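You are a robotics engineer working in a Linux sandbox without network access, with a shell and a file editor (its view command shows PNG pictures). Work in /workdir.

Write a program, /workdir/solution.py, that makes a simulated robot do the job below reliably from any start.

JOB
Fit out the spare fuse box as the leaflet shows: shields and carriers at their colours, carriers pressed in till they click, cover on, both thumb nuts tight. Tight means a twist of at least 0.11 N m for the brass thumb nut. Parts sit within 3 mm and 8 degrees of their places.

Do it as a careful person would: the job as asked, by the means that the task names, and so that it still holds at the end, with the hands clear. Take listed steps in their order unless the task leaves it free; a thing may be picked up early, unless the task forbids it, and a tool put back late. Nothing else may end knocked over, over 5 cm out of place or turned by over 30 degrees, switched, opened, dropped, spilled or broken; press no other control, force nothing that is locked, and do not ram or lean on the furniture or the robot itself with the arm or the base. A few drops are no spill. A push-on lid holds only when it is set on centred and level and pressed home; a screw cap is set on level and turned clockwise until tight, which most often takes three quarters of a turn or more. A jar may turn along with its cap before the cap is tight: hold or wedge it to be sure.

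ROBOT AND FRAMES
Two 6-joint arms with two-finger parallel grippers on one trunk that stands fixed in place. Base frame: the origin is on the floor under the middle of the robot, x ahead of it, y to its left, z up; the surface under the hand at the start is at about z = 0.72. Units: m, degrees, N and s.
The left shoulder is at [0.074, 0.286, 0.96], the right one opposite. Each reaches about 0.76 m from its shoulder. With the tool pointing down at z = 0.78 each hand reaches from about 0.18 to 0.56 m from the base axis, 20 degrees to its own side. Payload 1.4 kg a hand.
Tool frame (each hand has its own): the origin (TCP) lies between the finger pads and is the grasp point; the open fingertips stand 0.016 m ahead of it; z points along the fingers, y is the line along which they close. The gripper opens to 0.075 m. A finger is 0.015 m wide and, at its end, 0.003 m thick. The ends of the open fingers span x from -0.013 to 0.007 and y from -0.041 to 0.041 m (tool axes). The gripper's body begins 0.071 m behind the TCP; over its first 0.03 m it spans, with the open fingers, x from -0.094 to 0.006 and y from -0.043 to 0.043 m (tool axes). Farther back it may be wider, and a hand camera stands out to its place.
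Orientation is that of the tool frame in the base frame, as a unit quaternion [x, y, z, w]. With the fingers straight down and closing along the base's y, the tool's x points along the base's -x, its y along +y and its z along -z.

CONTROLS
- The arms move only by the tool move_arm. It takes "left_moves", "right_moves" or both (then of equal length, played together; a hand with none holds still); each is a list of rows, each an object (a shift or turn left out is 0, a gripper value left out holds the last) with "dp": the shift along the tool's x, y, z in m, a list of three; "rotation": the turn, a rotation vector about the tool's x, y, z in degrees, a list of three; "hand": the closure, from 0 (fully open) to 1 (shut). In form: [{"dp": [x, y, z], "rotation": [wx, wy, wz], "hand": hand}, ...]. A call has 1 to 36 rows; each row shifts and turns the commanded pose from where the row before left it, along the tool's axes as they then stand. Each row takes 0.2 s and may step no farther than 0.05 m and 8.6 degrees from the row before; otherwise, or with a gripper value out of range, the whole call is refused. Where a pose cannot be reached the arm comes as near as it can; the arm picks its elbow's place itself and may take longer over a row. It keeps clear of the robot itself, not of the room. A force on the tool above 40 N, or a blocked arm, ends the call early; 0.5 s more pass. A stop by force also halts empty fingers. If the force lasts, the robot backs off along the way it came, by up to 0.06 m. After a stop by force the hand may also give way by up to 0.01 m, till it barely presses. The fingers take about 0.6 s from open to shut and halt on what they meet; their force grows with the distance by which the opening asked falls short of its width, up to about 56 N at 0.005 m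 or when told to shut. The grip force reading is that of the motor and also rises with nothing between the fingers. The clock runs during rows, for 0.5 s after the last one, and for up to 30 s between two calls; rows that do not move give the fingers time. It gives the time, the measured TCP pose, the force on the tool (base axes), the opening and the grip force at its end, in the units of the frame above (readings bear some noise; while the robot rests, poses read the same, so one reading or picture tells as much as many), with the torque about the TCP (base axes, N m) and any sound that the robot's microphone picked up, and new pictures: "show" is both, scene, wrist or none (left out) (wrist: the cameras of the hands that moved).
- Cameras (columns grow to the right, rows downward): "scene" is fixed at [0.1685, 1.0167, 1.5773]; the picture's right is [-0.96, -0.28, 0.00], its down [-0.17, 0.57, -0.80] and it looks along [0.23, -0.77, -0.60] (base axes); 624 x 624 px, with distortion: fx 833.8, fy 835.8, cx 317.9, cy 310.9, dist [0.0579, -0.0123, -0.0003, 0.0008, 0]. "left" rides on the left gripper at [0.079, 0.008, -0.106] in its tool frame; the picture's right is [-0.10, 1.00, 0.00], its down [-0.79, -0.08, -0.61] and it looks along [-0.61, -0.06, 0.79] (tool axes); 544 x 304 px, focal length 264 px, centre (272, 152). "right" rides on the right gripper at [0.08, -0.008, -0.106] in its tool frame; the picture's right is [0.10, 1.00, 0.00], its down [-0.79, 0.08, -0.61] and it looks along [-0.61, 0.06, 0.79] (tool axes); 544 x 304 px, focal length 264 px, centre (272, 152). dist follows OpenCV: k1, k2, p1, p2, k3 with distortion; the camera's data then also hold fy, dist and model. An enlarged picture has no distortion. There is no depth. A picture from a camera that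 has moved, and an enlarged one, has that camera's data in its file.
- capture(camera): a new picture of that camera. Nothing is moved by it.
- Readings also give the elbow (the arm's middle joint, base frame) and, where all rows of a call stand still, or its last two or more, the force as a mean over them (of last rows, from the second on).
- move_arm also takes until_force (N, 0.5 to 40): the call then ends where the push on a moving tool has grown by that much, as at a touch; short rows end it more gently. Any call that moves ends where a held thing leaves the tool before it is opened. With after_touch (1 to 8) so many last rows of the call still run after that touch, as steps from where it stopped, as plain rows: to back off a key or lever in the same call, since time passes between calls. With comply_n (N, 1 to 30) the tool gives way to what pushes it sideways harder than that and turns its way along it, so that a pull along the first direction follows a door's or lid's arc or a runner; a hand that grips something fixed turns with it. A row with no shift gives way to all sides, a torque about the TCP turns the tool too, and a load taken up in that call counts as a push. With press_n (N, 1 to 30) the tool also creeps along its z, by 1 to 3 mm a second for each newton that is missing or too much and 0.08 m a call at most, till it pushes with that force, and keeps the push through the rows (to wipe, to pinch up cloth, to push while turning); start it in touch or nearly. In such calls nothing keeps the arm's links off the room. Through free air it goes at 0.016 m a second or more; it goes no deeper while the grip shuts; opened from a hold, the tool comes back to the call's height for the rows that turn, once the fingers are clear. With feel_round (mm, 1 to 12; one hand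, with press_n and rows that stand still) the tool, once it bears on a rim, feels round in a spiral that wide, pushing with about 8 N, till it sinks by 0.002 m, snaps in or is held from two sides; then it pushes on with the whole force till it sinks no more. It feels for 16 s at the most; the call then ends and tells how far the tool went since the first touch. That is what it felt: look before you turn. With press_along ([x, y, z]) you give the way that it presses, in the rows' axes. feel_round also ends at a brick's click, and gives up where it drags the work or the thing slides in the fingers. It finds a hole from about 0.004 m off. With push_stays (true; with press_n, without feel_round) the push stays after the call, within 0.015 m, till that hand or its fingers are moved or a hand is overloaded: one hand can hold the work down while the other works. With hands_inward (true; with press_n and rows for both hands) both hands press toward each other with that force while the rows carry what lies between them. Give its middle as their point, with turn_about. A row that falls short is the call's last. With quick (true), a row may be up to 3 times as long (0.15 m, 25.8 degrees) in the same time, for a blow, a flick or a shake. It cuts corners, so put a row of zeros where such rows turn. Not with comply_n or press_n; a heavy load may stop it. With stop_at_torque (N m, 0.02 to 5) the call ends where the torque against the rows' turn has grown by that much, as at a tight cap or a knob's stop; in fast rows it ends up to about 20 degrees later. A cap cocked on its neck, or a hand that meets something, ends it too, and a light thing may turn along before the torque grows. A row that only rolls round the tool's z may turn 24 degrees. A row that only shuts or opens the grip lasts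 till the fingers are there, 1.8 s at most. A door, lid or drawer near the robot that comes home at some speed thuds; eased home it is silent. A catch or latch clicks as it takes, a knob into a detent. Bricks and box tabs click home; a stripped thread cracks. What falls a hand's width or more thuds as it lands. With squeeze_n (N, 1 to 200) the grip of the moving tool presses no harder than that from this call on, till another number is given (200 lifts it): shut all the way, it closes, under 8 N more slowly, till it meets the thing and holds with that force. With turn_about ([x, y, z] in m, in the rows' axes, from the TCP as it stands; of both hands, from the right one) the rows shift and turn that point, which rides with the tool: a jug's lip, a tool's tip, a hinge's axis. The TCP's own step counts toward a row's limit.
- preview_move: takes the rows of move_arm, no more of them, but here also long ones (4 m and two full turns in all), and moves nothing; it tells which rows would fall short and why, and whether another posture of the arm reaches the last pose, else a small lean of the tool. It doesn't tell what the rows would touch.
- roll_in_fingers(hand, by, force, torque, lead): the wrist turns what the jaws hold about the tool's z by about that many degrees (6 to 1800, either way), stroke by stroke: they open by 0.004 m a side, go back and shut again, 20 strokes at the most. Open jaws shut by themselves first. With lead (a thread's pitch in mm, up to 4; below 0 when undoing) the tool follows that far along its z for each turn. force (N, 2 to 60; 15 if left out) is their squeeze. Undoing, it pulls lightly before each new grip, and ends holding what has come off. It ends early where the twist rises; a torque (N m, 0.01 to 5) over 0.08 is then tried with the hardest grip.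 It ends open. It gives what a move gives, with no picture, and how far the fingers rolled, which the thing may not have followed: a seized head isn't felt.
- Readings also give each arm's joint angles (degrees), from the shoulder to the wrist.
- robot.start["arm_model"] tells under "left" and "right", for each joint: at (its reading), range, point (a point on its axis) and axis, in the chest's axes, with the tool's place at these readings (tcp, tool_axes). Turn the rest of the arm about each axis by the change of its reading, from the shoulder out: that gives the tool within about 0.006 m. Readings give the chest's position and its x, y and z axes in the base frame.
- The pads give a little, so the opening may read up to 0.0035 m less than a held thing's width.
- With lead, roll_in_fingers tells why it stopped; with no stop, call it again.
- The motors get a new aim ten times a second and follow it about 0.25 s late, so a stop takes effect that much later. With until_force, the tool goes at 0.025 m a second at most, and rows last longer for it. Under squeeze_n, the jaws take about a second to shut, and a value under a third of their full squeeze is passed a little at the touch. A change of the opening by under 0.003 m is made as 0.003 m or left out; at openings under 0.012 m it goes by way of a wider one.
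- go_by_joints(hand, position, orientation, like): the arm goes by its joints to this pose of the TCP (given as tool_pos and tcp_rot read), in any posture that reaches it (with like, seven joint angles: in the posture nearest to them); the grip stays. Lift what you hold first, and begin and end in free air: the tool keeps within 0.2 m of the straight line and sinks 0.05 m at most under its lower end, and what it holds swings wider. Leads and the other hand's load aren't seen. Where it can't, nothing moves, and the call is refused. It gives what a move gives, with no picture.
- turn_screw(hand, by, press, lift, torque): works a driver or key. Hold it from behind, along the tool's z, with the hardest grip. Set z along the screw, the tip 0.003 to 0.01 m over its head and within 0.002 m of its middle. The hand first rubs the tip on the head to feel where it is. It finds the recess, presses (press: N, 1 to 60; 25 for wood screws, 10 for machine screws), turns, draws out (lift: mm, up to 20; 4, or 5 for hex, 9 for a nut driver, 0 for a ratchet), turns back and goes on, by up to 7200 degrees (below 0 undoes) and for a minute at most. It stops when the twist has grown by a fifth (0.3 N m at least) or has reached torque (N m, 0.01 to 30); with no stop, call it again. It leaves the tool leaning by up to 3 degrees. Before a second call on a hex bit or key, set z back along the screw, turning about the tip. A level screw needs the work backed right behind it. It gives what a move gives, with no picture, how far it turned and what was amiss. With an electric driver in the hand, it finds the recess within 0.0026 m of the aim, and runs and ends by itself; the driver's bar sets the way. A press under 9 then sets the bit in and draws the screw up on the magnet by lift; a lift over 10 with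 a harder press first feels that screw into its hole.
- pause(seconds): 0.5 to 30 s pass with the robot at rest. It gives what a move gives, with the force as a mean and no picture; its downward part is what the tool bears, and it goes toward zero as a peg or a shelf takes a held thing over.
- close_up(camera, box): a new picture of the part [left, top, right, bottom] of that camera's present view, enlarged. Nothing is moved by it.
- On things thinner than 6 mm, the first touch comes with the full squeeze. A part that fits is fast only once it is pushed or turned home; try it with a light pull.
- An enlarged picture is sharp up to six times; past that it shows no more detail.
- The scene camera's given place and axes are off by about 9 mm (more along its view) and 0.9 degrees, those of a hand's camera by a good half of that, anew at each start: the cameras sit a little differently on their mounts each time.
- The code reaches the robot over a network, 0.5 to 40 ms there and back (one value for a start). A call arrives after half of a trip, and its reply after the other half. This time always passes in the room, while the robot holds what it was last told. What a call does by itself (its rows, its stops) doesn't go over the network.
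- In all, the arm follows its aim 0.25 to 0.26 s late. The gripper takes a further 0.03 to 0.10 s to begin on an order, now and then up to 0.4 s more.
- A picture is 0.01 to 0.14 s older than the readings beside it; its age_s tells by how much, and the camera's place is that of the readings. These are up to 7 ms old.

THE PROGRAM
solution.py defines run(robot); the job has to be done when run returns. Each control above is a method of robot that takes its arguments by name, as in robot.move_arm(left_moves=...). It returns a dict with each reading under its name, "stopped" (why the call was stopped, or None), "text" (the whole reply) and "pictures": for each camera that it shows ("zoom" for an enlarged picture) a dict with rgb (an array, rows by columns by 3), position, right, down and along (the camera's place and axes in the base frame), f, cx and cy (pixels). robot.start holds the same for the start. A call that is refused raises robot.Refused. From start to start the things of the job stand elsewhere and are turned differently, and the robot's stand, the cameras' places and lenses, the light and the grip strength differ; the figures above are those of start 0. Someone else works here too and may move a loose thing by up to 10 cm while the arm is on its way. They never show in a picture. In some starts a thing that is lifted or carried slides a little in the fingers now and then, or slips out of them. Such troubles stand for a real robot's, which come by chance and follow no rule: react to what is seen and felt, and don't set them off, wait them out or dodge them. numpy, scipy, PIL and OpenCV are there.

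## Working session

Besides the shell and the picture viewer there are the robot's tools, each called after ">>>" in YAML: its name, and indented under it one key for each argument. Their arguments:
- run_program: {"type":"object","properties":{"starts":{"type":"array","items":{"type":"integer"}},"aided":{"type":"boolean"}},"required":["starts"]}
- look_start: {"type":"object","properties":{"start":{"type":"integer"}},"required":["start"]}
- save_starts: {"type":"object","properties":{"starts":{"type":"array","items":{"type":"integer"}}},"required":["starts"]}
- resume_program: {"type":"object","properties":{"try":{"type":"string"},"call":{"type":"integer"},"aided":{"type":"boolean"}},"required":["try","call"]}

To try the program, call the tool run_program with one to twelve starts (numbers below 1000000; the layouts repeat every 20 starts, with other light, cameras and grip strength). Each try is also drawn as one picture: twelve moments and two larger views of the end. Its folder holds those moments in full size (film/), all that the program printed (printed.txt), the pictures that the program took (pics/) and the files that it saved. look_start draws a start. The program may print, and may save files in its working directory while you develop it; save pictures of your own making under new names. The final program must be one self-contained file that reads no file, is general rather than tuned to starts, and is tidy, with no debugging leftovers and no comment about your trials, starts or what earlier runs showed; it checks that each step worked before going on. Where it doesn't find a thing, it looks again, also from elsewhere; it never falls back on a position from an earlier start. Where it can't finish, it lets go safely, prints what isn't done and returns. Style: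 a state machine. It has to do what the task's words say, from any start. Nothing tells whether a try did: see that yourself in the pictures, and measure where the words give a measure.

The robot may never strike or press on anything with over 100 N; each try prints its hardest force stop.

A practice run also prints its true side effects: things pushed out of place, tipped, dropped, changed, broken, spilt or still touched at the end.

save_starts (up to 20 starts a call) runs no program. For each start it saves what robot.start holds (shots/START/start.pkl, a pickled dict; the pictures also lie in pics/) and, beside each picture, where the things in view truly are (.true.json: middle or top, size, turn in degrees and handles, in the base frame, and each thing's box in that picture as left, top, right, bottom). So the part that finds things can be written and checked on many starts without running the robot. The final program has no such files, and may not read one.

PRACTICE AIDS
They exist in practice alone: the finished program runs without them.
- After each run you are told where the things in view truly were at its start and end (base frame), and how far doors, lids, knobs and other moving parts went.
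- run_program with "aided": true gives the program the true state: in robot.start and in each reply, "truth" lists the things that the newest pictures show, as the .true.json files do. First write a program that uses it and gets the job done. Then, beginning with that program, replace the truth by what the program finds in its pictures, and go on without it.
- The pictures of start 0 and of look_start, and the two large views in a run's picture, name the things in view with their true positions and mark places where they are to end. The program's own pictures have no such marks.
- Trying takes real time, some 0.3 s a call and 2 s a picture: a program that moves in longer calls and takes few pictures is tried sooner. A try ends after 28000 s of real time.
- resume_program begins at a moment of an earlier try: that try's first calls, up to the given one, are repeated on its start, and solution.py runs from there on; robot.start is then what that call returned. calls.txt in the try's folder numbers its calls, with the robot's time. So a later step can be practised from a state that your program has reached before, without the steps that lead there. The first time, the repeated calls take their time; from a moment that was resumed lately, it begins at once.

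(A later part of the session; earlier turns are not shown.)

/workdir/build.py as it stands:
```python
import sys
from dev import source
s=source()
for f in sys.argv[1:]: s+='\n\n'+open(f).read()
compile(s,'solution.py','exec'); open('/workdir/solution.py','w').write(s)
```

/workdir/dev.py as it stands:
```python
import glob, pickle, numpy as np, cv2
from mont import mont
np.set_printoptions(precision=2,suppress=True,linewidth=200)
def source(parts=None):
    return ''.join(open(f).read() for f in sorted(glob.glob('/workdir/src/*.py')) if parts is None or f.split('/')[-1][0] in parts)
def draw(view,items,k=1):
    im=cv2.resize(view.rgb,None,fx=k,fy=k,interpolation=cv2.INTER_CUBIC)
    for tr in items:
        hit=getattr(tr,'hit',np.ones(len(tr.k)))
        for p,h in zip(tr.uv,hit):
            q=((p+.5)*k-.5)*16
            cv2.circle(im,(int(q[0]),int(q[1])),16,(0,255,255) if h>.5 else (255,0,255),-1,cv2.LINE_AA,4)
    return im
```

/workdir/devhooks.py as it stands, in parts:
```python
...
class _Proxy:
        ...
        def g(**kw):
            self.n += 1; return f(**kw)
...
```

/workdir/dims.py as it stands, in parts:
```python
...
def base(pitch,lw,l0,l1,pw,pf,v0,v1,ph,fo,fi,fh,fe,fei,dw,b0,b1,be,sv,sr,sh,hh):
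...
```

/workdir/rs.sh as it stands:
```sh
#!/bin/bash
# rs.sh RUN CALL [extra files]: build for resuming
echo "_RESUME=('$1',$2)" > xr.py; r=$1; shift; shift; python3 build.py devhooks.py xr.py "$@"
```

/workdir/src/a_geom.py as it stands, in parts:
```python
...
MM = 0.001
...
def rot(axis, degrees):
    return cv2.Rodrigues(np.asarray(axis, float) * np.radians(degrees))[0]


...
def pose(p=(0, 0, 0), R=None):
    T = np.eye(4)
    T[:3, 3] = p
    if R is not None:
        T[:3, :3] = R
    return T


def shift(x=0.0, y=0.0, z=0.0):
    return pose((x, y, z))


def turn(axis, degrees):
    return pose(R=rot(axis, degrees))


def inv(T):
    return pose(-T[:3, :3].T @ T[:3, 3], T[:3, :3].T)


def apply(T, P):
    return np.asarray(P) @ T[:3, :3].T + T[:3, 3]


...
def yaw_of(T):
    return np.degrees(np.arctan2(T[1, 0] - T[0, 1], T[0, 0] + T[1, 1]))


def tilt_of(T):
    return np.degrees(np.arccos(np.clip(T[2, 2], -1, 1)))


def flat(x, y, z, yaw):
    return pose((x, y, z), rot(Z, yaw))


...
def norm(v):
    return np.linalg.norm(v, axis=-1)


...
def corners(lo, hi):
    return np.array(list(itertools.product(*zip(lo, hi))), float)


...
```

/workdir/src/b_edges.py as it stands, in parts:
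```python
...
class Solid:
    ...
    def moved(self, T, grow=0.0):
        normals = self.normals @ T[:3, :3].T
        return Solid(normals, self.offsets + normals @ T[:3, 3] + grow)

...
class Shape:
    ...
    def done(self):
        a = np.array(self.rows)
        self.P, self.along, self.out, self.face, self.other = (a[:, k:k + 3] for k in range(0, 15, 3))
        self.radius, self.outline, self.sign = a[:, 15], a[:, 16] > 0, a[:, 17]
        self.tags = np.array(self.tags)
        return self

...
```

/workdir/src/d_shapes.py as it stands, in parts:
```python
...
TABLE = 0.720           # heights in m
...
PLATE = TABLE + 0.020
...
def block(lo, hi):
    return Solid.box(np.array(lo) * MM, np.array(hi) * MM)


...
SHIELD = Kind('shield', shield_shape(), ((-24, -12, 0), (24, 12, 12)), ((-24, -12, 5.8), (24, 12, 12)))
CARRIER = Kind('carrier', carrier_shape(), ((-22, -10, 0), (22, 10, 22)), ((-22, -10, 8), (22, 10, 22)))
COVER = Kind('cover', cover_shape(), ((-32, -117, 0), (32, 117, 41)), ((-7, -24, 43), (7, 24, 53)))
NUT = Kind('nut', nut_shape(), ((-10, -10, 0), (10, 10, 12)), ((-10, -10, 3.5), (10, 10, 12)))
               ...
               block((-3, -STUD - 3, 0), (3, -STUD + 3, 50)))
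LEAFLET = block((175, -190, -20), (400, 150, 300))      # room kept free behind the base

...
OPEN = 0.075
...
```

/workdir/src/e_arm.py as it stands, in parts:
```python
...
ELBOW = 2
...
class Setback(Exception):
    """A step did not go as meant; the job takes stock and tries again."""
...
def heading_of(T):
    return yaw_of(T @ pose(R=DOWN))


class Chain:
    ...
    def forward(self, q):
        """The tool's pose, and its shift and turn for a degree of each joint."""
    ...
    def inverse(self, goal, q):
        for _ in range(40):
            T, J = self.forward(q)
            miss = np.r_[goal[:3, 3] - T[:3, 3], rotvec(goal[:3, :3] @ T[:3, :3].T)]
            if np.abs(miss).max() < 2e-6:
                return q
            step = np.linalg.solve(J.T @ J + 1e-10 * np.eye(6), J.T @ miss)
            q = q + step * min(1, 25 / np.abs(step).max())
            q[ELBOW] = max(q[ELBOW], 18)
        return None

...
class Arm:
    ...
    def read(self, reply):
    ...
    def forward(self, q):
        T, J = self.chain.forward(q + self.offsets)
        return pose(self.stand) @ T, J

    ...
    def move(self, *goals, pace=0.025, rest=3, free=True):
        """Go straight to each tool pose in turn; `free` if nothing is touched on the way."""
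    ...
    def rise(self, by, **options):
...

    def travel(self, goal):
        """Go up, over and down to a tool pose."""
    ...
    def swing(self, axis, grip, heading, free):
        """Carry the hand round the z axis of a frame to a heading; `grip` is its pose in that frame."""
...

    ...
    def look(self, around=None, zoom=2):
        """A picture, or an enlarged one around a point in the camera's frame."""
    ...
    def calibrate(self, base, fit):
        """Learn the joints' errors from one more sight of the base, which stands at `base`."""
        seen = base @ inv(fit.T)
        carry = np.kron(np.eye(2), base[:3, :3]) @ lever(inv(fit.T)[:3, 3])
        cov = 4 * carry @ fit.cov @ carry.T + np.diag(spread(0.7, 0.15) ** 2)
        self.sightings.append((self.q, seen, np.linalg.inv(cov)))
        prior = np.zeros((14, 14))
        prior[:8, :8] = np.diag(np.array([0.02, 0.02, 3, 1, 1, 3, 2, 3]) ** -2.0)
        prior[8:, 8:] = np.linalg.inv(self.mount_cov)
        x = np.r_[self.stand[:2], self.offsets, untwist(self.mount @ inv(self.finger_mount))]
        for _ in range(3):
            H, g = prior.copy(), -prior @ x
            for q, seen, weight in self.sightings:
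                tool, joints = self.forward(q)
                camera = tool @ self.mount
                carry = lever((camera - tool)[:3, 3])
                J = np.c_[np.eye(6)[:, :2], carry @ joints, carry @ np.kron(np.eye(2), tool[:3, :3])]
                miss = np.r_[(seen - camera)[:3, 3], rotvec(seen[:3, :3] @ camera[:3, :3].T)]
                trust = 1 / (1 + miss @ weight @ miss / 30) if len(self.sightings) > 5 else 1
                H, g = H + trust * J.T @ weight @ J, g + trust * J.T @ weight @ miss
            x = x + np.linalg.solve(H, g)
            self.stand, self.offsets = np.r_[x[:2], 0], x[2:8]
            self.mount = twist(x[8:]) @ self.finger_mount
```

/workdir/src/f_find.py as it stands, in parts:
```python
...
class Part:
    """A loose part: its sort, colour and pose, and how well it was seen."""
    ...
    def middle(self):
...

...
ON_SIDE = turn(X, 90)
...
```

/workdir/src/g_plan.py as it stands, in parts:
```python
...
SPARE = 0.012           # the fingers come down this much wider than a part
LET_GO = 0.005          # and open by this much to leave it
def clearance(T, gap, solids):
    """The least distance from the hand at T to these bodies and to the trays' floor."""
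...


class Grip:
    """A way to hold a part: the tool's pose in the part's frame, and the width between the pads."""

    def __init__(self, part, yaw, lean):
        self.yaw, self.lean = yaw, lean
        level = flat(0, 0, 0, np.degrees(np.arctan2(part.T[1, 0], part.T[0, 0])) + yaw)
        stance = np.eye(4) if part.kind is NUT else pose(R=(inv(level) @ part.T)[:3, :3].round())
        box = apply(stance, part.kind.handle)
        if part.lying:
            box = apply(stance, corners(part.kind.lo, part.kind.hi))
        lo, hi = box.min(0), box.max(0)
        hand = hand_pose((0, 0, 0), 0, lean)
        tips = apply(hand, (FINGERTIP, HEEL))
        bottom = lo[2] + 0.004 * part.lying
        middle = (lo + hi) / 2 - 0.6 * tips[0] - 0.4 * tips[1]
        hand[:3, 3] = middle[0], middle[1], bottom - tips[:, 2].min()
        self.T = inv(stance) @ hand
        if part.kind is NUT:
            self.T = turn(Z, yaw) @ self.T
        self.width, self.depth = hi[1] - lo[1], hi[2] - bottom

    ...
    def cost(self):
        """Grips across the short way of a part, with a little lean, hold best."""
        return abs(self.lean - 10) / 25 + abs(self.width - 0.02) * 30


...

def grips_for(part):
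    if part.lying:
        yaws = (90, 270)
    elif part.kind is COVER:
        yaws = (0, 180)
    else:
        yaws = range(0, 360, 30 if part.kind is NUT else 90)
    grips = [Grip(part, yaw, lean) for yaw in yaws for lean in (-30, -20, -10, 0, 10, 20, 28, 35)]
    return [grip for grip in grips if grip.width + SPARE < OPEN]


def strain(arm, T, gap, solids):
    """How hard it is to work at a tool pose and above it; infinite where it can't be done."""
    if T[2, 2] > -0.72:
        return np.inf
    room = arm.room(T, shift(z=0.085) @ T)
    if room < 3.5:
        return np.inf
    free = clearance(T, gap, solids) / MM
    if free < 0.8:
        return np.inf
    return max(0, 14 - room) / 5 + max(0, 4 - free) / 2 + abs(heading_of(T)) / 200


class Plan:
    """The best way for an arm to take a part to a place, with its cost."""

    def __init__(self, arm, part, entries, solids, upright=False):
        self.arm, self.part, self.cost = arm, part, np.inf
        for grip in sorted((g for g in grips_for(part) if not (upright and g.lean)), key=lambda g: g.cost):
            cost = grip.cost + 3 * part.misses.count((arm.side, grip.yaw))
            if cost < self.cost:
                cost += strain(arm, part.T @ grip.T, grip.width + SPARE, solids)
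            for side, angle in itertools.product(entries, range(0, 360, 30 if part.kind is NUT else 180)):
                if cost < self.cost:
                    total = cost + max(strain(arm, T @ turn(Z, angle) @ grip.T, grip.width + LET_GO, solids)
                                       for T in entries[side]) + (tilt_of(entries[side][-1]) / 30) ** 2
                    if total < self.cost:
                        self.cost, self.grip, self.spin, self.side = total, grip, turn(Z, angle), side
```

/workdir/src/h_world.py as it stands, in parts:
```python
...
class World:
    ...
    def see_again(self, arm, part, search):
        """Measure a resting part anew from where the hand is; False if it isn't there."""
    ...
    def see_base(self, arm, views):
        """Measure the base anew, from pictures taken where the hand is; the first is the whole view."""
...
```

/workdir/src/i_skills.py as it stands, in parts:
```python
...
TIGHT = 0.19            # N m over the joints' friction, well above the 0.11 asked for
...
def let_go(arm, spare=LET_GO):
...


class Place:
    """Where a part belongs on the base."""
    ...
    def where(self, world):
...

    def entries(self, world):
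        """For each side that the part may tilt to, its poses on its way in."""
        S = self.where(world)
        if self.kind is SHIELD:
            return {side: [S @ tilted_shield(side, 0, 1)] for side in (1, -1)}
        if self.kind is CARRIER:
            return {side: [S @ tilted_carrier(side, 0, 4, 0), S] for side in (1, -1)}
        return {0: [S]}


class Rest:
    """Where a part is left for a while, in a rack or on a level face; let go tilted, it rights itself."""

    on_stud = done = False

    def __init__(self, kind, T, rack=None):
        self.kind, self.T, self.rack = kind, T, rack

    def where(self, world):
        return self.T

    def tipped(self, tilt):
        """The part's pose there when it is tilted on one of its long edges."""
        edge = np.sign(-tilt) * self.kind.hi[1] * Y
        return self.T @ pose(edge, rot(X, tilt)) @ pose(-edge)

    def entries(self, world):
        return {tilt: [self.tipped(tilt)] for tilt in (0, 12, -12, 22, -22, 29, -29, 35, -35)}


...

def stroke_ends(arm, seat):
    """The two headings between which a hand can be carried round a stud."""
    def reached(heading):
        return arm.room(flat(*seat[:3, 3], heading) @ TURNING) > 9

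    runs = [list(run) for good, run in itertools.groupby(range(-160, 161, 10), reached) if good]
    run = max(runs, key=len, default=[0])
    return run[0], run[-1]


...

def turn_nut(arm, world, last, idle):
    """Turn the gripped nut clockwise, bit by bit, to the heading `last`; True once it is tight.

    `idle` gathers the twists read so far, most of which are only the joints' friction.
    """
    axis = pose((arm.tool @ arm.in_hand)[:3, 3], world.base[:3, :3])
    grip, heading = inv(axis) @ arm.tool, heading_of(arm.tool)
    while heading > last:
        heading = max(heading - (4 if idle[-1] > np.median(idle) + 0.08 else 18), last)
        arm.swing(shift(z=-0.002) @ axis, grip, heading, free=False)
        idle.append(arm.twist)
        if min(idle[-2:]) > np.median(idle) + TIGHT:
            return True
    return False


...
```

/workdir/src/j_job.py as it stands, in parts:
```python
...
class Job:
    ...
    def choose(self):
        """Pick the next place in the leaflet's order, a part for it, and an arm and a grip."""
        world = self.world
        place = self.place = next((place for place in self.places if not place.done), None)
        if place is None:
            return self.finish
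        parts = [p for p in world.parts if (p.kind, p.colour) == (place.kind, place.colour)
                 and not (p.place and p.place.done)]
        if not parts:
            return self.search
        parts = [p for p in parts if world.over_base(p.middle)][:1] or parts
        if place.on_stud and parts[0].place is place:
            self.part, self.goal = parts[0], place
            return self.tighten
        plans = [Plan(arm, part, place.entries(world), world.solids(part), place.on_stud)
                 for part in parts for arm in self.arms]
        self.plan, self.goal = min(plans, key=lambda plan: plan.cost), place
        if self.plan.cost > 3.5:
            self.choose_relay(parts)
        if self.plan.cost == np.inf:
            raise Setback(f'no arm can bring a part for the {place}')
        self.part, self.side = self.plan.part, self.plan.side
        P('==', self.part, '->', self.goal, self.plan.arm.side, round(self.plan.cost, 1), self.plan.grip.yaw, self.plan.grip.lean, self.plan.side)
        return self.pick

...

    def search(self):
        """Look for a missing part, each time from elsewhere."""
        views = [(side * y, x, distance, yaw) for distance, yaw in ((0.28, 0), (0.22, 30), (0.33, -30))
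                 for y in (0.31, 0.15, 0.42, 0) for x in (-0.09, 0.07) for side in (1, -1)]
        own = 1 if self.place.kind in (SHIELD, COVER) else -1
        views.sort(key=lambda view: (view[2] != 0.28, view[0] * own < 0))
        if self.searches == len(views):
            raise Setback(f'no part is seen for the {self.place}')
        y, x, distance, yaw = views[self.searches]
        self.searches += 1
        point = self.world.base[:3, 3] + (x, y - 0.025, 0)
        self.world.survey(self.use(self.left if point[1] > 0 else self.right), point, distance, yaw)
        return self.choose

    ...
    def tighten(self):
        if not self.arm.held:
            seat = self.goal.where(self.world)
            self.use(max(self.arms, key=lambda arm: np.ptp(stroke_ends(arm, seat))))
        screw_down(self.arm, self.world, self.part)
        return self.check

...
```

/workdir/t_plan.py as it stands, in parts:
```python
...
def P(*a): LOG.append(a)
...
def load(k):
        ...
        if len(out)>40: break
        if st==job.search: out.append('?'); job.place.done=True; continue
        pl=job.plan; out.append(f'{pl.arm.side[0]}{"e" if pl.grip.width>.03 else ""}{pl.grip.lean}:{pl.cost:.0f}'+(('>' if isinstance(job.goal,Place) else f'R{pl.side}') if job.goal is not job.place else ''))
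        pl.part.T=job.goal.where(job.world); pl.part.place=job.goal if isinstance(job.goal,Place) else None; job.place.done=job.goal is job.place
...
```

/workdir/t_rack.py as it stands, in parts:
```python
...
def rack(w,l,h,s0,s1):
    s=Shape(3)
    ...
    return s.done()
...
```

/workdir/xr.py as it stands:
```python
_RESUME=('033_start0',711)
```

View /workdir/v/a.png

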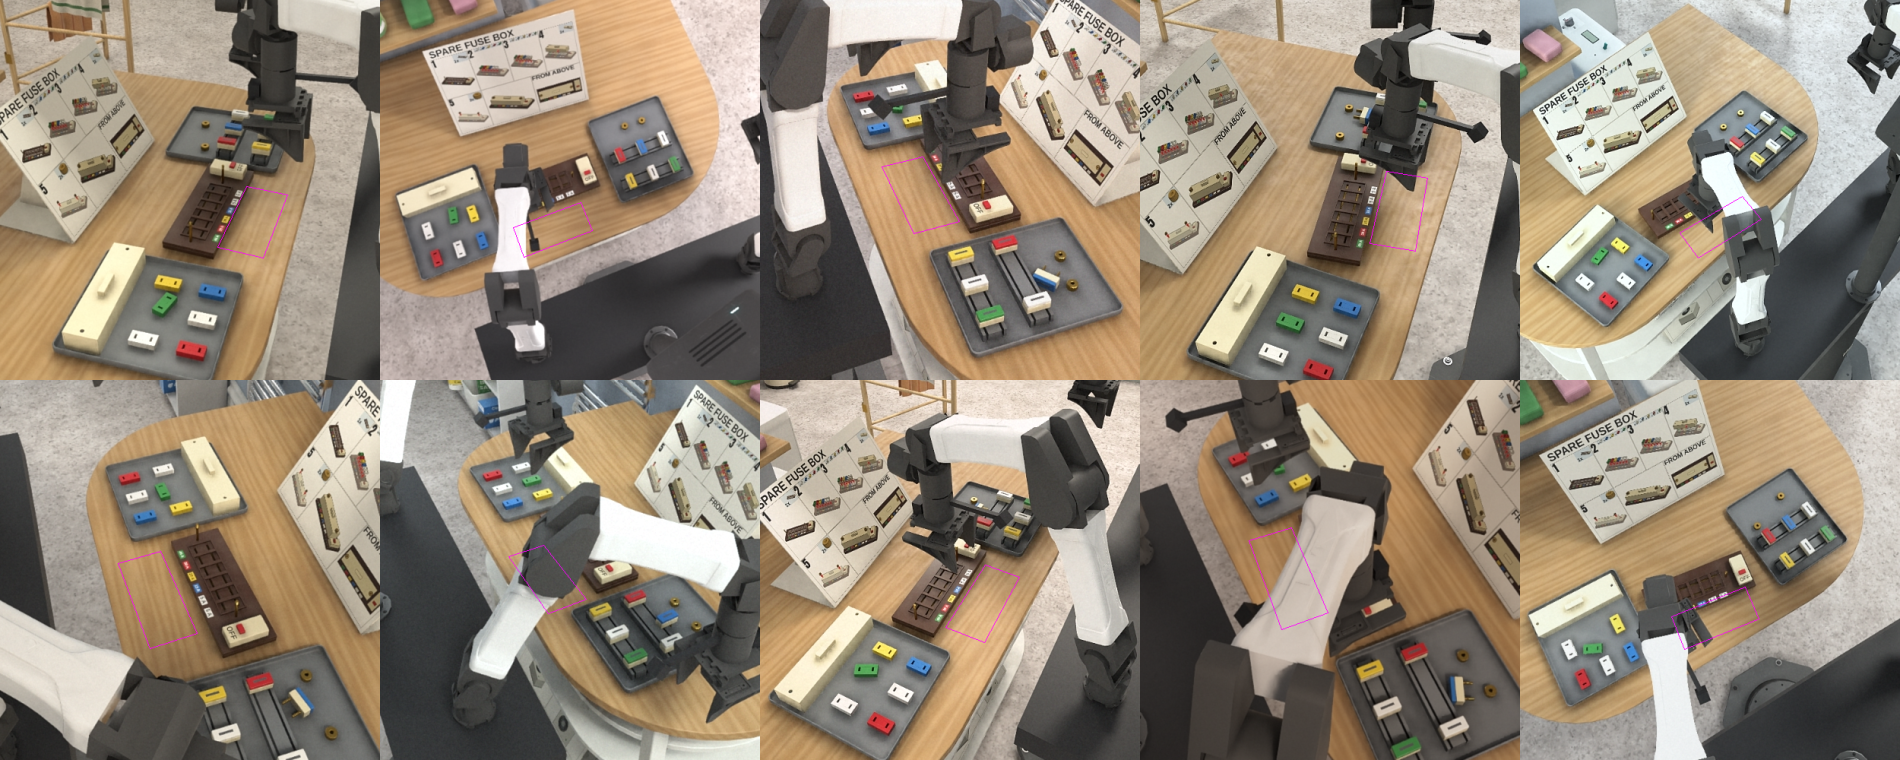

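```bash
cd /workdir && cat > ed.py <<'E'
def sub(f,a,b,n=1):
    f='src/'+[x for x in __import__('os').listdir('src') if x[0]==f][0]
    s=open(f).read(); assert a in s,(f,a); open(f,'w').write(s.replace(a,b) if n==0 else s.replace(a,b,n))
def cut(f,a,b,new):
    f='src/'+[x for x in __import__('os').listdir('src') if x[0]==f][0]
    s=open(f).read(); i=s.index(a); j=s.index(b,i) if b else len(s); open(f,'w').write(s[:i]+new+s[j:])
E
python3 - <<'E'
from ed import *
cut('g','def grips_for',None,'''def grips_for(part):
    yaws = range(0, 360, {COVER: 180, NUT: 30}.get(part.kind, 90))
    leans = (-38, -30, -20, -10, 0, 10, 20, 28, 35, 42) if part.lying else (-30, -20, -10, 0, 10, 20, 28, 35)
    grips = [Grip(part, yaw, lean) for yaw in yaws for lean in leans]
    return [grip for grip in grips if grip.width + SPARE < OPEN]


def strain(arm, T, gap, solids):
    """How hard it is to work at a tool pose and above it; infinite where it can't be done."""
    room = arm.room(T) if T[2, 2] < -0.72 else 0
    if room > 3.5:
        room = min(room, arm.room(shift(z=0.085) @ T) + 1)
    free = clearance(T, gap, solids) / MM if room > 3.5 else 0
    if free < 0.8:
        return np.inf
    return max(0, 14 - room) / 5 + max(0, 4 - free) / 2 + abs(heading_of(T)) / 200


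class Plan:
    """An arm, its grip on a part, and where and how it leaves the part."""

    def __init__(self, cost=np.inf, arm=None, part=None, grip=None, goal=None, side=0, spin=0):
        self.cost, self.arm, self.part, self.grip = cost, arm, part, grip
        self.goal, self.side, self.spin = goal, side, turn(Z, spin)


class Planner:
    """Finds the easiest way to take one part to a goal."""

    def __init__(self, arms, part, solids):
        self.arms, self.part, self.solids, self.known = arms, part, solids, {}
        self.grips = sorted(grips_for(part), key=lambda grip: grip.cost)

    def pick_cost(self, arm, grip):
        part = self.part
        if (arm, grip) not in self.known:
            blades = [blade.moved(part.T) for blade in BLADES if part.kind is CARRIER and part.lying]
            self.known[arm, grip] = (grip.cost + 3 * part.misses.count((arm.side, grip.yaw))
                                     + strain(arm, part.T @ grip.T, grip.width + SPARE, self.solids + blades))
        return self.known[arm, grip]

    def plan(self, goal, world, limit=np.inf):
        """The best plan to a goal; it has no arm if none costs less than the limit."""
        best, entries = Plan(limit), goal.entries(world)
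        spins = range(0, 360, 30 if self.part.kind is NUT else 180)
        for grip, arm, side, spin in itertools.product(self.grips, self.arms, entries, spins):
            if grip.cost >= best.cost or goal.on_stud and grip.lean:
                continue
            cost = self.pick_cost(arm, grip) + (tilt_of(inv(goal.where(world)) @ entries[side][-1]) / 25) ** 2
            if cost < best.cost:
                cost += max(strain(arm, T @ turn(Z, spin) @ grip.T, grip.width + LET_GO, self.solids)
                            for T in entries[side])
            if cost < best.cost:
                best = Plan(cost, arm, self.part, grip, goal, side, spin)
        return best
''')
sub('d',"LEAFLET =","BLADES = [block((x - 1, -3.75, -18), (x + 1, 3.75, 0)) for x in (-14, 14)]\nLEAFLET =")
cut('i','    def tipped(self','    def entries(self, world):\n        return {tilt','''    def tipped(self, tilt):
        """The part's pose there when it is tilted onto one of its long edges."""
        T, box = self.T @ turn(X, tilt), corners(self.kind.lo, self.kind.hi)
        return shift(z=apply(self.T, box)[:, 2].min() - apply(T, box)[:, 2].min()) @ T

''')
sub('i',"(0, 12, -12, 22, -22, 29, -29, 35, -35)","(0, 10, -10, 20, -20, 30, -30)")
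cut('j','        plans = [Plan(arm','    def search','''        plan = min((self.route(part) for part in parts), key=lambda plan: plan.cost)
        if plan.arm is None:
            raise Setback(f'no arm can bring a part for the {place}')
        self.plan, self.part, self.goal, self.side = plan, plan.part, plan.goal, plan.side
        P('==', self.part, '->', self.goal, self.plan.arm.side, round(self.plan.cost, 1), self.plan.grip.yaw, self.plan.grip.lean, self.plan.side)
        return self.pick

    def stops_for(self, part):
        """Where a part may be left on its way, to be taken on from there with a new grip."""
        world = self.world
        racks = [Rest(CARRIER, rack.T @ shift(y=y * MM), rack) for rack in world.racks for y in (0, 70, -70)]
        table = [world.base @ flat(-0.115, y * MM, TABLE - PLATE, yaw)
                 for y in (-50, 40) for yaw in (-90, -45, -135, 0, 180)]
        if part.lying and part.kind is CARRIER:
            stops = racks + [Rest(CARRIER, T @ shift(z=0.01) @ ON_SIDE) for T in table]
        elif part.lying:
            stops = [Rest(part.kind, T) for T in table]
        elif part.place or part.kind is COVER:
            stops = []
        elif part.kind is NUT:
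            stops = [Place(NUT, 'brass', y, 41) for y in (-70, 70)]
        else:
            stops = [p for p in self.places if p.kind is part.kind and not p.done and p is not self.place]
        others = [p.T for p in world.parts if p is not part]
        return [stop for stop in stops if isinstance(stop, Place)
                or all(norm((T - stop.T)[:2, 3]) > 0.05 for T in others)]

    def route(self, part):
        """The plan for a part's next move: to its place, or to a stop if that makes it easier."""
        world, solids = self.world, self.world.solids(part)
        planner = Planner(self.arms, part, solids)
        best = Plan() if part.lying else planner.plan(self.place, world)
        for stop in self.stops_for(part) if best.cost > 3.5 else ():
            left = Part(part.kind, part.colour, stop.where(world))
            extra = 6 if left.lying else 1
            plan = planner.plan(stop, world, best.cost - extra)
            if plan.arm is None:
                continue
            onward = Planner(self.arms, left, solids)
            if left.lying:
                steep = [g for g in onward.grips if g.T[2, 2] < -0.55]
                extra += min(onward.pick_cost(arm, grip) for arm in self.arms for grip in steep) / 2
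            elif not part.lying:
                extra += onward.plan(self.place, world).cost / 2
            plan.cost += extra
            best = min(best, plan, key=lambda plan: plan.cost)
        return best

''')
sub('e','''            q[ELBOW] = max(q[ELBOW], 18)
''','''            stretched += q[ELBOW] < 18
            if stretched == 4:
                break
            q[ELBOW] = max(q[ELBOW], 18)
''')
sub('e','''        for _ in range(40):
            T, J = self.forward(q)
            miss''','''        stretched = 0
        for _ in range(30):
            T, J = self.forward(q)
            miss''')
E
sed -i 's/^FLIP=0/FLIP=180/' t_plan.py; sed -i 's/{"e" if pl.grip.width>.03 else ""}/{"e" if pl.grip.width>.03 else ""}/' t_plan.py; (timeout 550 python3 t_plan.py 4 6 10 13 14 0 1 2 3 5 > o1.txt 2>&1 &); timeout 550 python3 t_plan.py 7 8 9 11 12 15 16 17 18 19 > o2.txt 2>&1; sleep 20; cat o1.txt o2.txt
```

```text
4 [ 0.45 -0.01] | l20:1 l10:1 l10:1 l10:1 l10:1 le10:2 | r28:1 r20:1 r20:1 r10:10R0 re28:5R20 r10:0 r10:0 r10:1 | le20:1 | r28:3> l0:1 r0:1 5s
6 [0.46 0.04] | l10:1 l10:1 l10:1 l10:1 l10:1 le10:2 | r35:1 r28:1 r28:1 re20:5R-30 r20:1 r20:1 re10:2 | le20:1 | r35:3> l0:1 r0:2 4s
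10 [ 0.49 -0.01] | l28:1 l20:1 l10:1 l10:1 l20:1 le10:2 | r35:1 r28:1 r20:1 re10:9R10 le10:10R-10 re28:5R20 r20:1 r20:1 re10:2 | le28:2 | r28:3> l0:2 r0:2 7s
13 [0.48 0.14] | l10:1 l10:1 l10:1 l10:1 l10:1 le10:2 | r35:3> l10:1 l35:3 l28:1 re20:10R10 re20:6R-30 r35:2> l10:0 r35:2 re28:4 | le28:2 | r28:3> l0:2 r28:4> l0:4 9s
14 [0.42 0.2 ] | l10:1 l10:1 l10:1 l10:1 l10:1 le10:2 | l35:2 l20:1 l10:0 -- l20:0 re28:2 | le20:1 | r28:3> l0:1 r28:3> l0:1 7s
0 [ 0.46 -0.01] | l20:1 l10:1 l10:1 l10:1 l10:1 le20:2 | r28:1 r20:1 r20:1 r10:0 r10:0 r10:1 | le20:1 | r28:3> l0:2 r0:1 3s
1 [0.48 0.15] | l10:1 l10:1 l10:1 l10:1 l10:1 le10:2 | r35:3> l10:1 l35:3 l28:1 r35:2> l10:0 r35:2 re28:3 | le20:1 | r28:3> l0:1 r28:4> l0:3 7s
2 [0.45 0.04] | l10:1 l10:1 l10:1 l10:1 l10:1 le10:2 | r35:1 r28:1 r20:1 r20:1 r10:0 re10:2 | le20:1 | r28:3> l0:1 r0:1 4s
3 [0.44 0.04] | l10:1 l10:1 l10:1 l10:1 l10:1 le10:2 | r35:1 r28:1 r20:1 r20:1 r10:0 re10:2 | le20:1 | r28:3> l0:1 r0:3 4s
5 [0.44 0.04] | l10:1 l10:1 l10:1 l10:1 l10:1 le10:2 | r28:1 r20:1 r20:1 r20:1 r10:0 re10:2 | le20:1 | r28:3> l0:1 r0:2 4s
7 [0.5  0.09] | l10:1 l10:1 l10:1 l10:1 l10:1 le10:2 | r35:3> l28:1 r35:2> l20:1 r35:2> l20:1 r35:3 r35:2 re28:2 | le28:2 | r28:4> l0:4 -- 7s
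8 [0.49 0.15] | l10:1 l10:1 l10:1 l10:1 l10:1 le10:2 | re28:6> le10:2 re28:6> le10:2 l28:1 re28:6> le10:2 le35:3 re28:4 | le20:1 | r35:4> l0:2 r35:4> l0:4 10s
9 [0.44 0.08] | l10:1 l10:1 l10:1 l10:1 l10:1 le10:2 | r35:2 r35:2 r28:1 r28:1 r20:1 r28:2 | le20:1 | r20:2> l0:1 r0:3 4s
11 [0.51 0.1 ] | l10:1 l10:1 l10:1 l10:1 l10:1 le10:2 | r35:3> l28:1 r35:2> l20:1 r35:2> l20:1 r35:2> l20:1 r35:2 re28:2 | le28:2 | r28:4> l0:4 -- 7s
12 [0.48 0.14] | l10:1 l10:1 l10:1 l10:1 l10:1 le10:2 | r35:3> l10:1 l35:3 l28:1 r35:2> l10:0 r35:2 re28:4 | le20:1 | r28:3> l0:2 r28:4> l0:3 7s
15 [0.45 0.15] | l10:1 l10:1 l10:1 l10:1 l10:1 le10:2 | r35:2> l10:1 l35:3 l28:1 r35:2 r35:1 re28:2 | le28:2 | r28:3> l0:1 r28:3> l0:1 7s
16 [0.47 0.03] | l10:1 l10:1 l10:1 l10:1 l10:1 le10:2 | r35:2 r28:1 r28:1 r20:1 r20:1 re10:2 | le20:1 | r35:3> l0:1 r0:2 4s
17 [0.47 0.03] | l10:1 l10:1 l10:1 l10:1 l10:1 le10:2 | r20:2> l28:1 r35:1 r28:1 r20:1 r20:1 re10:2 | le20:1 | r35:3> l0:1 r0:2 5s
18 [0.46 0.08] | l10:1 l10:1 l10:1 l10:1 l10:1 le10:2 | r20:2> l10:1 r20:2> l10:0 r35:2 r28:1 r20:1 r28:2 | le20:1 | r20:3> l0:2 r0:2 5s
19 [0.47 0.03] | l20:1 l10:1 l10:1 l10:1 l10:1 le10:2 | r35:2 r28:1 r28:1 r20:1 r20:1 re10:2 | le20:1 | r35:3> l0:1 r0:2 4s
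```

```bash
cd /workdir && cat > t.py <<'E'
import t_plan
from t_plan import *
for k in (7,11,8,1):
    job=t_plan.load(k); w=job.world
    for pl in job.places[-2:]:
      S=pl.where(w)
      for arm in job.arms:
        for lean in (0,10,20):
            G=Grip(Part(NUT,'',np.eye(4)),0,lean).T
            r=[arm.room(flat(*S[:3,3],h)@G) for h in range(-160,161,20)]
            if max(r)>5 and pl.seat[1,3]<0: print(k,S[:2,3],arm.side[0],lean,' '.join('%3.0f'%x for x in r))
job=t_plan.load(14); w=job.world
w.parts=[p for p in w.parts if not(p.kind is SHIELD or p.colour in('green','red','yellow'))]
part=[p for p in w.parts if p.lying][0]; sol=w.solids(part); arm=job.right
for yaw in (0,90,180,270):
    print(yaw,' '.join(f'{g.lean}:{arm.room(T):.0f}/{clearance(T,g.width+SPARE,sol)/MM:.0f}/{clearance(T,g.width+SPARE,[b.moved(part.T) for b in BLADES])/MM:.0f}' for g in grips_for(part) if g.yaw==yaw for T in [part.T@g.T]))
E
python3 t.py
```

```text
7 [ 0.48 -0.02] l 0  -1   6  -9  -9  -9  -9  -9  -9  -9  -9  -9   3   6 -15 -37 -58 -44
7 [ 0.48 -0.02] l 20  -9  -9   3  11  16  18  19  19  17  13   6  -9  -9  -9  -9  -9  -9
7 [ 0.48 -0.02] r 0 -47 -55 -33 -12   9  11   3  -9  -9  -9  -9  -9  -9  -9   9  14  -4
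7 [ 0.48 -0.02] r 10 -48 -56 -36 -15   5  10  10  11  11  11  11  11  11  10  10  10  -7
7 [ 0.48 -0.02] r 20  -9  -9  -9  -9  -9   8  15  19  22  23  24  23  20  16  11   2  -9
11 [ 0.49 -0.01] l 0  -3   5  -9  -9  -9  -9  -9  -9  -9  -9  -9  -2   7 -14 -35 -57 -45
11 [ 0.49 -0.01] l 20  -9  -9  -2   9  14  17  18  18  16  12   5  -9  -9  -9  -9  -9  -9
11 [ 0.49 -0.01] r 0 -47 -56 -34 -12   9   5  -9  -9  -9  -9  -9  -9  -9  -9  -1   9  -4
11 [ 0.49 -0.01] r 20  -9  -9  -9  -9  -9  -3   9  15  18  20  20  19  17  12   4  -9  -9
8 [0.48 0.05] l 0  -7  14  15  10   3  -9  -9  -9  -9   4  11  16  12  -9 -30 -52 -50
8 [0.48 0.05] l 10 -11  10  16  16  16  16  16  16  16  16  16  16   8 -12 -32 -53 -51
8 [0.48 0.05] l 20 -15   5  16  20  24  26  27  27  26  23  20  15   4 -16  -9  -9  -9
8 [0.48 0.05] r 20  -9  -9  -9  -9  -9  -9  -9   1   9  12  13  12   9   0  -9  -9  -9
1 [0.48 0.04] l 0  -6  15  16  11   5  -9  -9  -9  -3   6  12  17  11 -10 -31 -53 -49
1 [0.48 0.04] l 10  -9  11  17  17  17  17  17  17  17  17  17  17   7 -13 -34 -54 -50
1 [0.48 0.04] l 20 -14   7  17  21  24  27  28  28  26  24  20  16   3 -17  -9  -9  -9
1 [0.48 0.04] r 20  -9  -9  -9  -9  -9  -9  -9   8  13  16  17  16  13   7  -9  -9  -9
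0 -38:-23/-9/-0 -30:-23/-9/-1 -20:-23/-7/-1 -10:-25/-6/0 0:-27/-5/-1 10:-30/-3/1 20:-33/-1/3 28:-36/-1/2 35:-39/0/1 42:-9/1/0
90 -38:-9/1/5 -30:-9/1/5 -20:11/0/5 -10:20/0/5 0:26/-1/6 10:31/-2/6 20:35/-3/6 28:38/-4/6 35:40/-5/6 42:42/-9/6
180 -38:-9/2/-0 -30:-9/2/-1 -20:-9/2/-1 -10:12/1/0 0:23/-0/-1 10:31/-2/1 20:38/-2/3 28:42/-3/2 35:46/-4/1 42:49/-4/0
270 -38:12/-9/5 -30:11/-9/5 -20:8/-9/5 -10:5/-8/5 0:1/-7/6 10:-3/-5/6 20:-8/-4/6 28:-12/-2/6 35:-16/-1/6 42:-21/-0/6
```

```bash
cd /workdir && python3 - <<'E'
from ed import *
sub('g','''    def __init__(self, part, yaw, lean):
        self.yaw, self.lean = yaw, lean''','''    def __init__(self, part, yaw, lean, aside=0.0):
        self.yaw, self.lean, self.aside = yaw, lean, aside''')
sub('g','bottom = lo[2] + 0.004 * part.lying','bottom = lo[2] + (0.004 + abs(aside) / 2) * part.lying')
sub('g','hand[:3, 3] = middle[0], middle[1]','hand[:3, 3] = middle[0] + aside, middle[1]')
sub('g','abs(self.width - 0.02) * 30','abs(self.width - 0.02) * 30 + abs(self.aside) * 200')
sub('g','''    leans = (-38, -30, -20, -10, 0, 10, 20, 28, 35, 42) if part.lying else (-30, -20, -10, 0, 10, 20, 28, 35)
    grips = [Grip(part, yaw, lean) for yaw in yaws for lean in leans]
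''','''    leans, asides = (-30, -20, -10, 0, 10, 20, 28, 35), (0,)
    if part.lying:
        leans, asides = (-38, *leans, 42), (0, 0.006, -0.006)
    grips = [Grip(part, *choice) for choice in itertools.product(yaws, leans, asides)]
''')
sub('g','''if room > 3.5 else 0
    if free < 0.8:
        return np.inf
    return max(0, 14 - room) / 5 + max(0, 4 - free) / 2 + abs(heading_of(T)) / 200''','''if room > 3.5 else -9
    if free < -2:
        return np.inf
    return max(0, 14 - room) / 5 + max(0, 4 - free) / 2 + max(0, 1 - free) * 4 + abs(heading_of(T)) / 200''')
sub('g',' or goal.on_stud and grip.lean','')
sub('i','    on_stud = done = False\n\n','    done = False\n\n')
cut('i','def stroke_ends(','def turn_nut','''def strokes_for(arm, seat):
    """The grip with which a hand can be carried farthest round a stud, and its last and first heading."""
    choices = []
    for lean in (10, 15, 20, 25):
        grip = shift(z=-0.0005) @ Grip(Part(NUT, 'brass', np.eye(4)), 0, lean).T
        room = {heading: arm.room(flat(*seat[:3, 3], heading) @ grip) for heading in range(-160, 161, 10)}
        for good, run in itertools.groupby(room, lambda heading: room[heading] > 9):
            run = list(run)[-21:]
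            choices.append((good * (run[-1] - run[0]), grip, run[0], run[-1]))
    return max(choices, key=lambda choice: choice[0])


def grip_on_stud(arm, world, nut, grip, heading):
    """Bring the open fingers round a nut on its stud by sight, and shut them."""
    world.see_base(arm, [arm.look()])
    if not (world.see_again(arm, nut, 4) or world.see_again(arm, nut, 9)):
        world.parts.remove(nut)
        raise Setback('the nut is not on its stud')
    seat = nut.place.where(world)
    goal = pose((*nut.T[:2, 3], seat[2, 3]), seat[:3, :3] @ rot(Z, heading - yaw_of(seat))) @ grip
    for _ in range(3):
        P('   off', (inv(goal) @ arm.tool)[:3, 3] / MM, 'nut at', (inv(seat) @ nut.T)[:3, 3] / MM)
        if (np.abs(inv(goal) @ arm.tool)[:3, 3] < np.array([2.5, 2.5, 1.8]) * MM).all():
            break
        arm.move(goal)
    arm.grip(0, 45)
    if arm.gap < 0.016:
        raise Setback('the fingers missed the nut')
    arm.in_hand = inv(arm.tool) @ nut.T
    arm.in_hand[1, 3] = 0


''')
cut('i','def turn_nut',None,'''def turn_nut(arm, world, last, twists):
    """Turn the gripped nut clockwise, bit by bit, to the heading `last`; True once it is tight.

    `twists` gathers the readings so far, most of which are only the joints' friction.
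    """
    axis = pose((arm.tool @ arm.in_hand)[:3, 3], world.base[:3, :3])
    grip, heading = inv(axis) @ arm.tool, heading_of(arm.tool)
    while heading > last:
        heading = max(heading - (4 if twists[-1] > np.median(twists) + 0.08 else 18), last)
        if arm.room(axis @ turn(Z, heading - heading_of(axis @ grip)) @ grip) < 4:
            break
        arm.swing(shift(z=-0.002) @ axis, grip, heading, free=False)
        twists.append(arm.twist)
        if min(twists[-2:]) > np.median(twists) + TIGHT:
            return True
    return False


def screw_down(arm, world, nut):
    """Screw a nut down its stud, stroke by stroke, till it bears the twist; the fingers end open."""
    sweep, grip, last, first = strokes_for(arm, nut.place.where(world))
    twists, gripped, arm.held = [0.05] * 5, arm.held is nut, None
    if gripped:
        turn_nut(arm, world, heading_of(arm.tool) - 54, [0.05] * 5)
        arm.held = nut
        let_go(arm, 0.012)
    arm.travel(flat(*nut.place.where(world)[:3, 3] + 0.022 * Z, first) @ grip)
    arm.grip(0.032)
    for stroke in range(4000 // max(sweep, 60)):
        grip_on_stud(arm, world, nut, grip, first)
        n = len(twists)
        tight = turn_nut(arm, world, last, twists)
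        P('  stroke', stroke, first, last, np.array(twists[n:]))
        arm.grip(0.031)
        if tight:
            return arm.rise(0.03, pace=0.012, free=False)
        arm.swing(nut.place.where(world), grip, first, free=True)
    raise Setback('the nut does not get tight')
''')
sub('i','''    for _ in range(3):
        P('   off', (inv(goal)''','''    if (arm.tool - goal)[2, 3] > 0.012:
        arm.move(shift(z=0.014) @ goal)
    for _ in range(3):
        P('   off', (inv(goal)''')
sub('j','np.ptp(stroke_ends(arm, seat))','strokes_for(arm, seat)[0]')
E
sed -i 's/        if st==job.search:/        if len(out)>40: break\n        if st==job.search:/' t_plan.py
(timeout 550 python3 t_plan.py 4 6 10 13 14 0 1 2 3 5 > o1.txt 2>&1 &); timeout 550 python3 t_plan.py 7 8 9 11 12 15 16 17 18 19 > o2.txt 2>&1; sleep 60; cat o1.txt o2.txt | cut -d'|' -f1,3-
```

```text
4 [ 0.45 -0.01] | r28:1 r20:1 r20:1 r10:10R0 re28:5R20 r10:0 r10:0 r10:1 | le20:1 | r28:1 r10:0 5s
6 [0.46 0.04] | r35:1 r28:1 r28:1 re20:5R-30 r20:1 r20:1 re10:2 | le20:1 | r35:2 r20:1 4s
10 [ 0.49 -0.01] | r35:1 r28:1 r20:1 re10:9R10 re-20:7R-30 r20:1 r20:1 re10:2 | le28:2 | r35:2 r20:1 6s
13 [0.48 0.14] | r35:3> l10:1 l35:3 l28:1 re20:10R10 re20:6R-30 r35:2> l10:0 r35:2 re28:4 | le28:2 | r28:3> l10:1 r28:1 11s
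14 [0.42 0.2 ] | l35:2 l20:1 l10:0 re20:9R-30 l35:2 l20:1 re28:2 | le20:1 | l35:2 r28:1 7s
0 [ 0.46 -0.01] | r28:1 r20:1 r20:1 r10:0 r10:0 r10:1 | le20:1 | r28:1 r10:0 3s
1 [0.48 0.15] | r35:3> l10:1 l35:3 l28:1 r35:2> l10:0 r35:2 re28:3 | le20:1 | r28:3> l10:1 r28:1 7s
2 [0.45 0.04] | r35:1 r28:1 r20:1 r20:1 r10:0 re10:2 | le20:1 | r35:2 r10:0 3s
3 [0.44 0.04] | r35:1 r28:1 r20:1 r20:1 r10:0 re10:2 | le20:1 | r35:2 r20:1 3s
5 [0.44 0.04] | r28:1 r20:1 r20:1 r20:1 r10:0 re10:2 | le20:1 | r28:1 r20:1 3s
7 [0.5  0.09] | r35:3> l28:1 r35:2> l20:1 r35:2> l20:1 r35:3 r35:2 re28:2 | le28:2 | r28:3> l20:1 r28:1 8s
8 [0.49 0.15] | re28:6> le10:2 re28:6> le10:2 l28:1 re28:6> le10:2 le35:3 re28:4 | le20:1 | r35:3> l10:1 r28:1 11s
9 [0.44 0.08] | r35:2 r35:2 r28:1 r28:1 r20:1 r28:2 | le20:1 | r35:2 r20:1 4s
11 [0.51 0.1 ] | r35:3> l28:1 r35:2> l20:1 r35:2> l20:1 r35:2> l20:1 r35:2 re28:2 | le28:2 | r28:3> l20:1 r20:1 8s
12 [0.48 0.14] | r35:3> l10:1 l35:3 l28:1 r35:2> l10:0 r35:2 re28:4 | le20:1 | r28:3> l10:1 r28:1 7s
15 [0.45 0.15] | r35:2> l10:1 l35:3 l28:1 r35:2 r35:1 re28:2 | le28:2 | r28:2> l10:1 r20:1 7s
16 [0.47 0.03] | r35:2 r28:1 r28:1 r20:1 r20:1 re10:2 | le20:1 | r35:2 r20:1 3s
17 [0.47 0.03] | r20:2> l28:1 r35:1 r28:1 r20:1 r20:1 re10:2 | le20:1 | r35:2 r20:1 4s
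18 [0.46 0.08] | r20:2> l10:1 r20:2> l10:0 r35:2 r28:1 r20:1 r28:2 | le20:1 | r20:2> l20:1 r20:1 8s
19 [0.47 0.03] | r35:2 r28:1 r28:1 r20:1 r20:1 re10:2 | le20:1 | r35:2 r10:1 3s
```

```bash
cd /workdir && ./rs.sh 027_start0 531
```

```text
(no output)
```

>>> resume_program:
  try: "027_start0"
  call: 531
  aided: true

```text
start 0: the program ran to its end; ended at 1018 s after 170 calls; force stops 0; side effects: none; picture: runs/035_start0/film.png
truly, at the start (base frame, m): six-way fuse base middle [0.458, -0.039, 0.755], turned -93.0 degrees; green fuse shield middle [0.462, 0.261, 0.73], turned -15.0 degrees; red fuse shield middle [0.384, 0.347, 0.73], turned -89.0 degrees; yellow fuse shield middle [0.473, 0.208, 0.73], turned -89.0 degrees; blue fuse shield middle [0.387, 0.207, 0.73], turned -89.0 degrees; white fuse shield middle [0.47, 0.348, 0.73], turned -89.0 degrees; white fuse shield middle [0.385, 0.277, 0.73], turned -89.0 degrees; fuse cover middle [0.565, 0.28, 0.75], turned -89.0 degrees; green fuse carrier middle [0.396, -0.405, 0.745], turned -90.0 degrees; red fuse carrier middle [0.482, -0.265, 0.745], turned -90.0 degrees; yellow fuse carrier middle [0.396, -0.265, 0.745], turned -90.0 degrees; blue fuse carrier middle [0.482, -0.335, 0.745], turned -90.0 degrees; white fuse carrier middle [0.396, -0.335, 0.745], turned -90.0 degrees; white fuse carrier middle [0.482, -0.405, 0.745], turned -90.0 degrees; brass thumb nut middle [0.539, -0.269, 0.73], turned -51.0 degrees; brass thumb nut middle [0.568, -0.375, 0.73], turned -90.0 degrees
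truly, at the end (base frame, m): six-way fuse base middle [0.457, -0.039, 0.755], turned -92.0 degrees; green fuse shield middle [0.461, 0.066, 0.746], turned -92.0 degrees; red fuse shield middle [0.46, 0.034, 0.746], turned -92.0 degrees; blue fuse shield middle [0.458, -0.03, 0.746], turned -92.0 degrees; white fuse shield middle [0.456, -0.094, 0.746], turned -92.0 degrees; white fuse shield middle [0.456, -0.061, 0.746], turned -93.0 degrees; fuse cover middle [0.458, -0.013, 0.766], turned -92.0 degrees; red fuse carrier middle [0.46, 0.033, 0.754], turned -92.0 degrees; yellow fuse carrier middle [0.459, 0.002, 0.754], turned -93.0 degrees; blue fuse carrier middle [0.458, -0.03, 0.755], turned -93.0 degrees; white fuse carrier middle [0.456, -0.061, 0.754], turned -93.0 degrees; white fuse carrier middle [0.455, -0.095, 0.754], turned -92.0 degrees; brass thumb nut middle [0.539, -0.269, 0.73], turned -51.0 degrees; brass thumb nut middle [0.462, 0.092, 0.793], turned -103.0 degrees; fuse shield tray middle [0.477, 0.279, 0.728], turned -89.0 degrees; fuse box leaflet middle [0.783, -0.07, 0.853], turned -93.0 degrees
fit: the brass nut is not seen in the fingers
fit: the brass nut is not seen in the fingers
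fit: the brass nut is not seen in the fingers
fit: the nut does not go onto its stud
tighten: the right hand does not reach there
recover: the right hand does not reach there
recover: the right hand does not reach there
recover: the right hand does not reach there
```

```bash
cd /workdir; grep -v -e '   base 0.[78]' -e '   see brass nut 0.[67]' -e 'held 0.[678]' runs/035_start0/log.txt | cut -c1-150; cat runs/035_start0/printed.txt
```

```text
# choose 772.7
@ call 531
== brass nut -> brass nut right 1.8 0 35 0
# pick 772.7
   off [-1.28 -0.62 44.25]
   off [-0.3  -0.88 13.95]
   off [ 0.27 -0.92 -0.83]
   gap 0.0186 0.02 44.6
# fit 779.6
  nut [-1.89 -0.62] [11.68]
  nut [ 2.96 -1.  ] [11.37]
  nut [-0.29  1.05] [11.17]
  nut [ 4.62 -5.83] [9.81]
  nut [4.8  2.32] [18.88]
  nut [ 0.03 -2.38] [13.63]
  nut [-1.25  0.62] [10.9]
  nut [ 7.54 -2.29] [6.24]
  nut [ 2.23 -4.4 ] [11.46]
!! the brass nut is not seen in the fingers
# recover 779.6
# fit 779.6
  nut [-3.69 -1.63] [12.87]
  nut [0.49 1.65] [9.28]
  nut [ 1.79 -4.15] [9.16]
  nut [1.33 4.12] [9.17]
!! the brass nut is not seen in the fingers
# recover 779.6
# fit 779.6
  nut [-2.49 -4.1 ] [11.03]
  nut [2.76 3.75] [7.06]
  nut [-0.76 -0.84] [9.23]
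!! the brass nut is not seen in the fingers
# recover 779.6
# fit 779.6
# check 779.6
# choose 779.6
@ call 612
== brass nut -> brass nut right 1.4 0 28 0
# pick 779.6
   off [ 3.5   0.96 46.74]
   off [ 3.14  0.09 16.42]
   off [ 0.39 -1.49 -0.15]
   gap 0.0173 0.02 47.3
# fit 779.6
  nut [-2.96  2.71] [15.59]
  nut [1.93 4.03] [11.59]
  nut [1.98 3.44] [11.52]
  nut [2.21 3.54] [11.45]
  nut [-0.14  0.87] [11.42]
  nut [-0.19  0.7 ] [11.47]
  nut [-1.74 -5.76] [11.31]
  nut [ 1.99 -0.7 ] [16.3]
  nut [ 0.91 -2.28] [12.1]
  nut [3.71 1.48] [11.67]
  nut [3.9  1.67] [11.59]
  nut [4.17 1.94] [11.46]
  nut [-2.28 -1.84] [8.09]
  nut [-3.19 -2.28] [8.53]
  nut [-2.93 -1.89] [8.33]
  nut [-3.09 -2.24] [8.71]
!! the nut does not go onto its stud
# recover 779.6
# fit 779.6
  nut [2.33 1.04] [19.65]
  nut [2.4  1.25] [16.2]
  nut [ 1.45 -0.33] [14.99]
  nut [ 2.82 -0.89] [11.01]
  nut [ 2.5  -0.33] [11.01]
  nut [0.21 1.33] [10.87]
  nut [-0.63 -1.23] [7.09]
# tighten 779.6
!! the right hand does not reach there
# recover 779.6
!! the right hand does not reach there
# recover 779.6
!! the right hand does not reach there
# recover 779.6
!! the right hand does not reach there
fit: the brass nut is not seen in the fingers
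fit: the brass nut is not seen in the fingers
fit: the brass nut is not seen in the fingers
fit: the nut does not go onto its stud
tighten: the right hand does not reach there
recover: the right hand does not reach there
recover: the right hand does not reach there
recover: the right hand does not reach there
```

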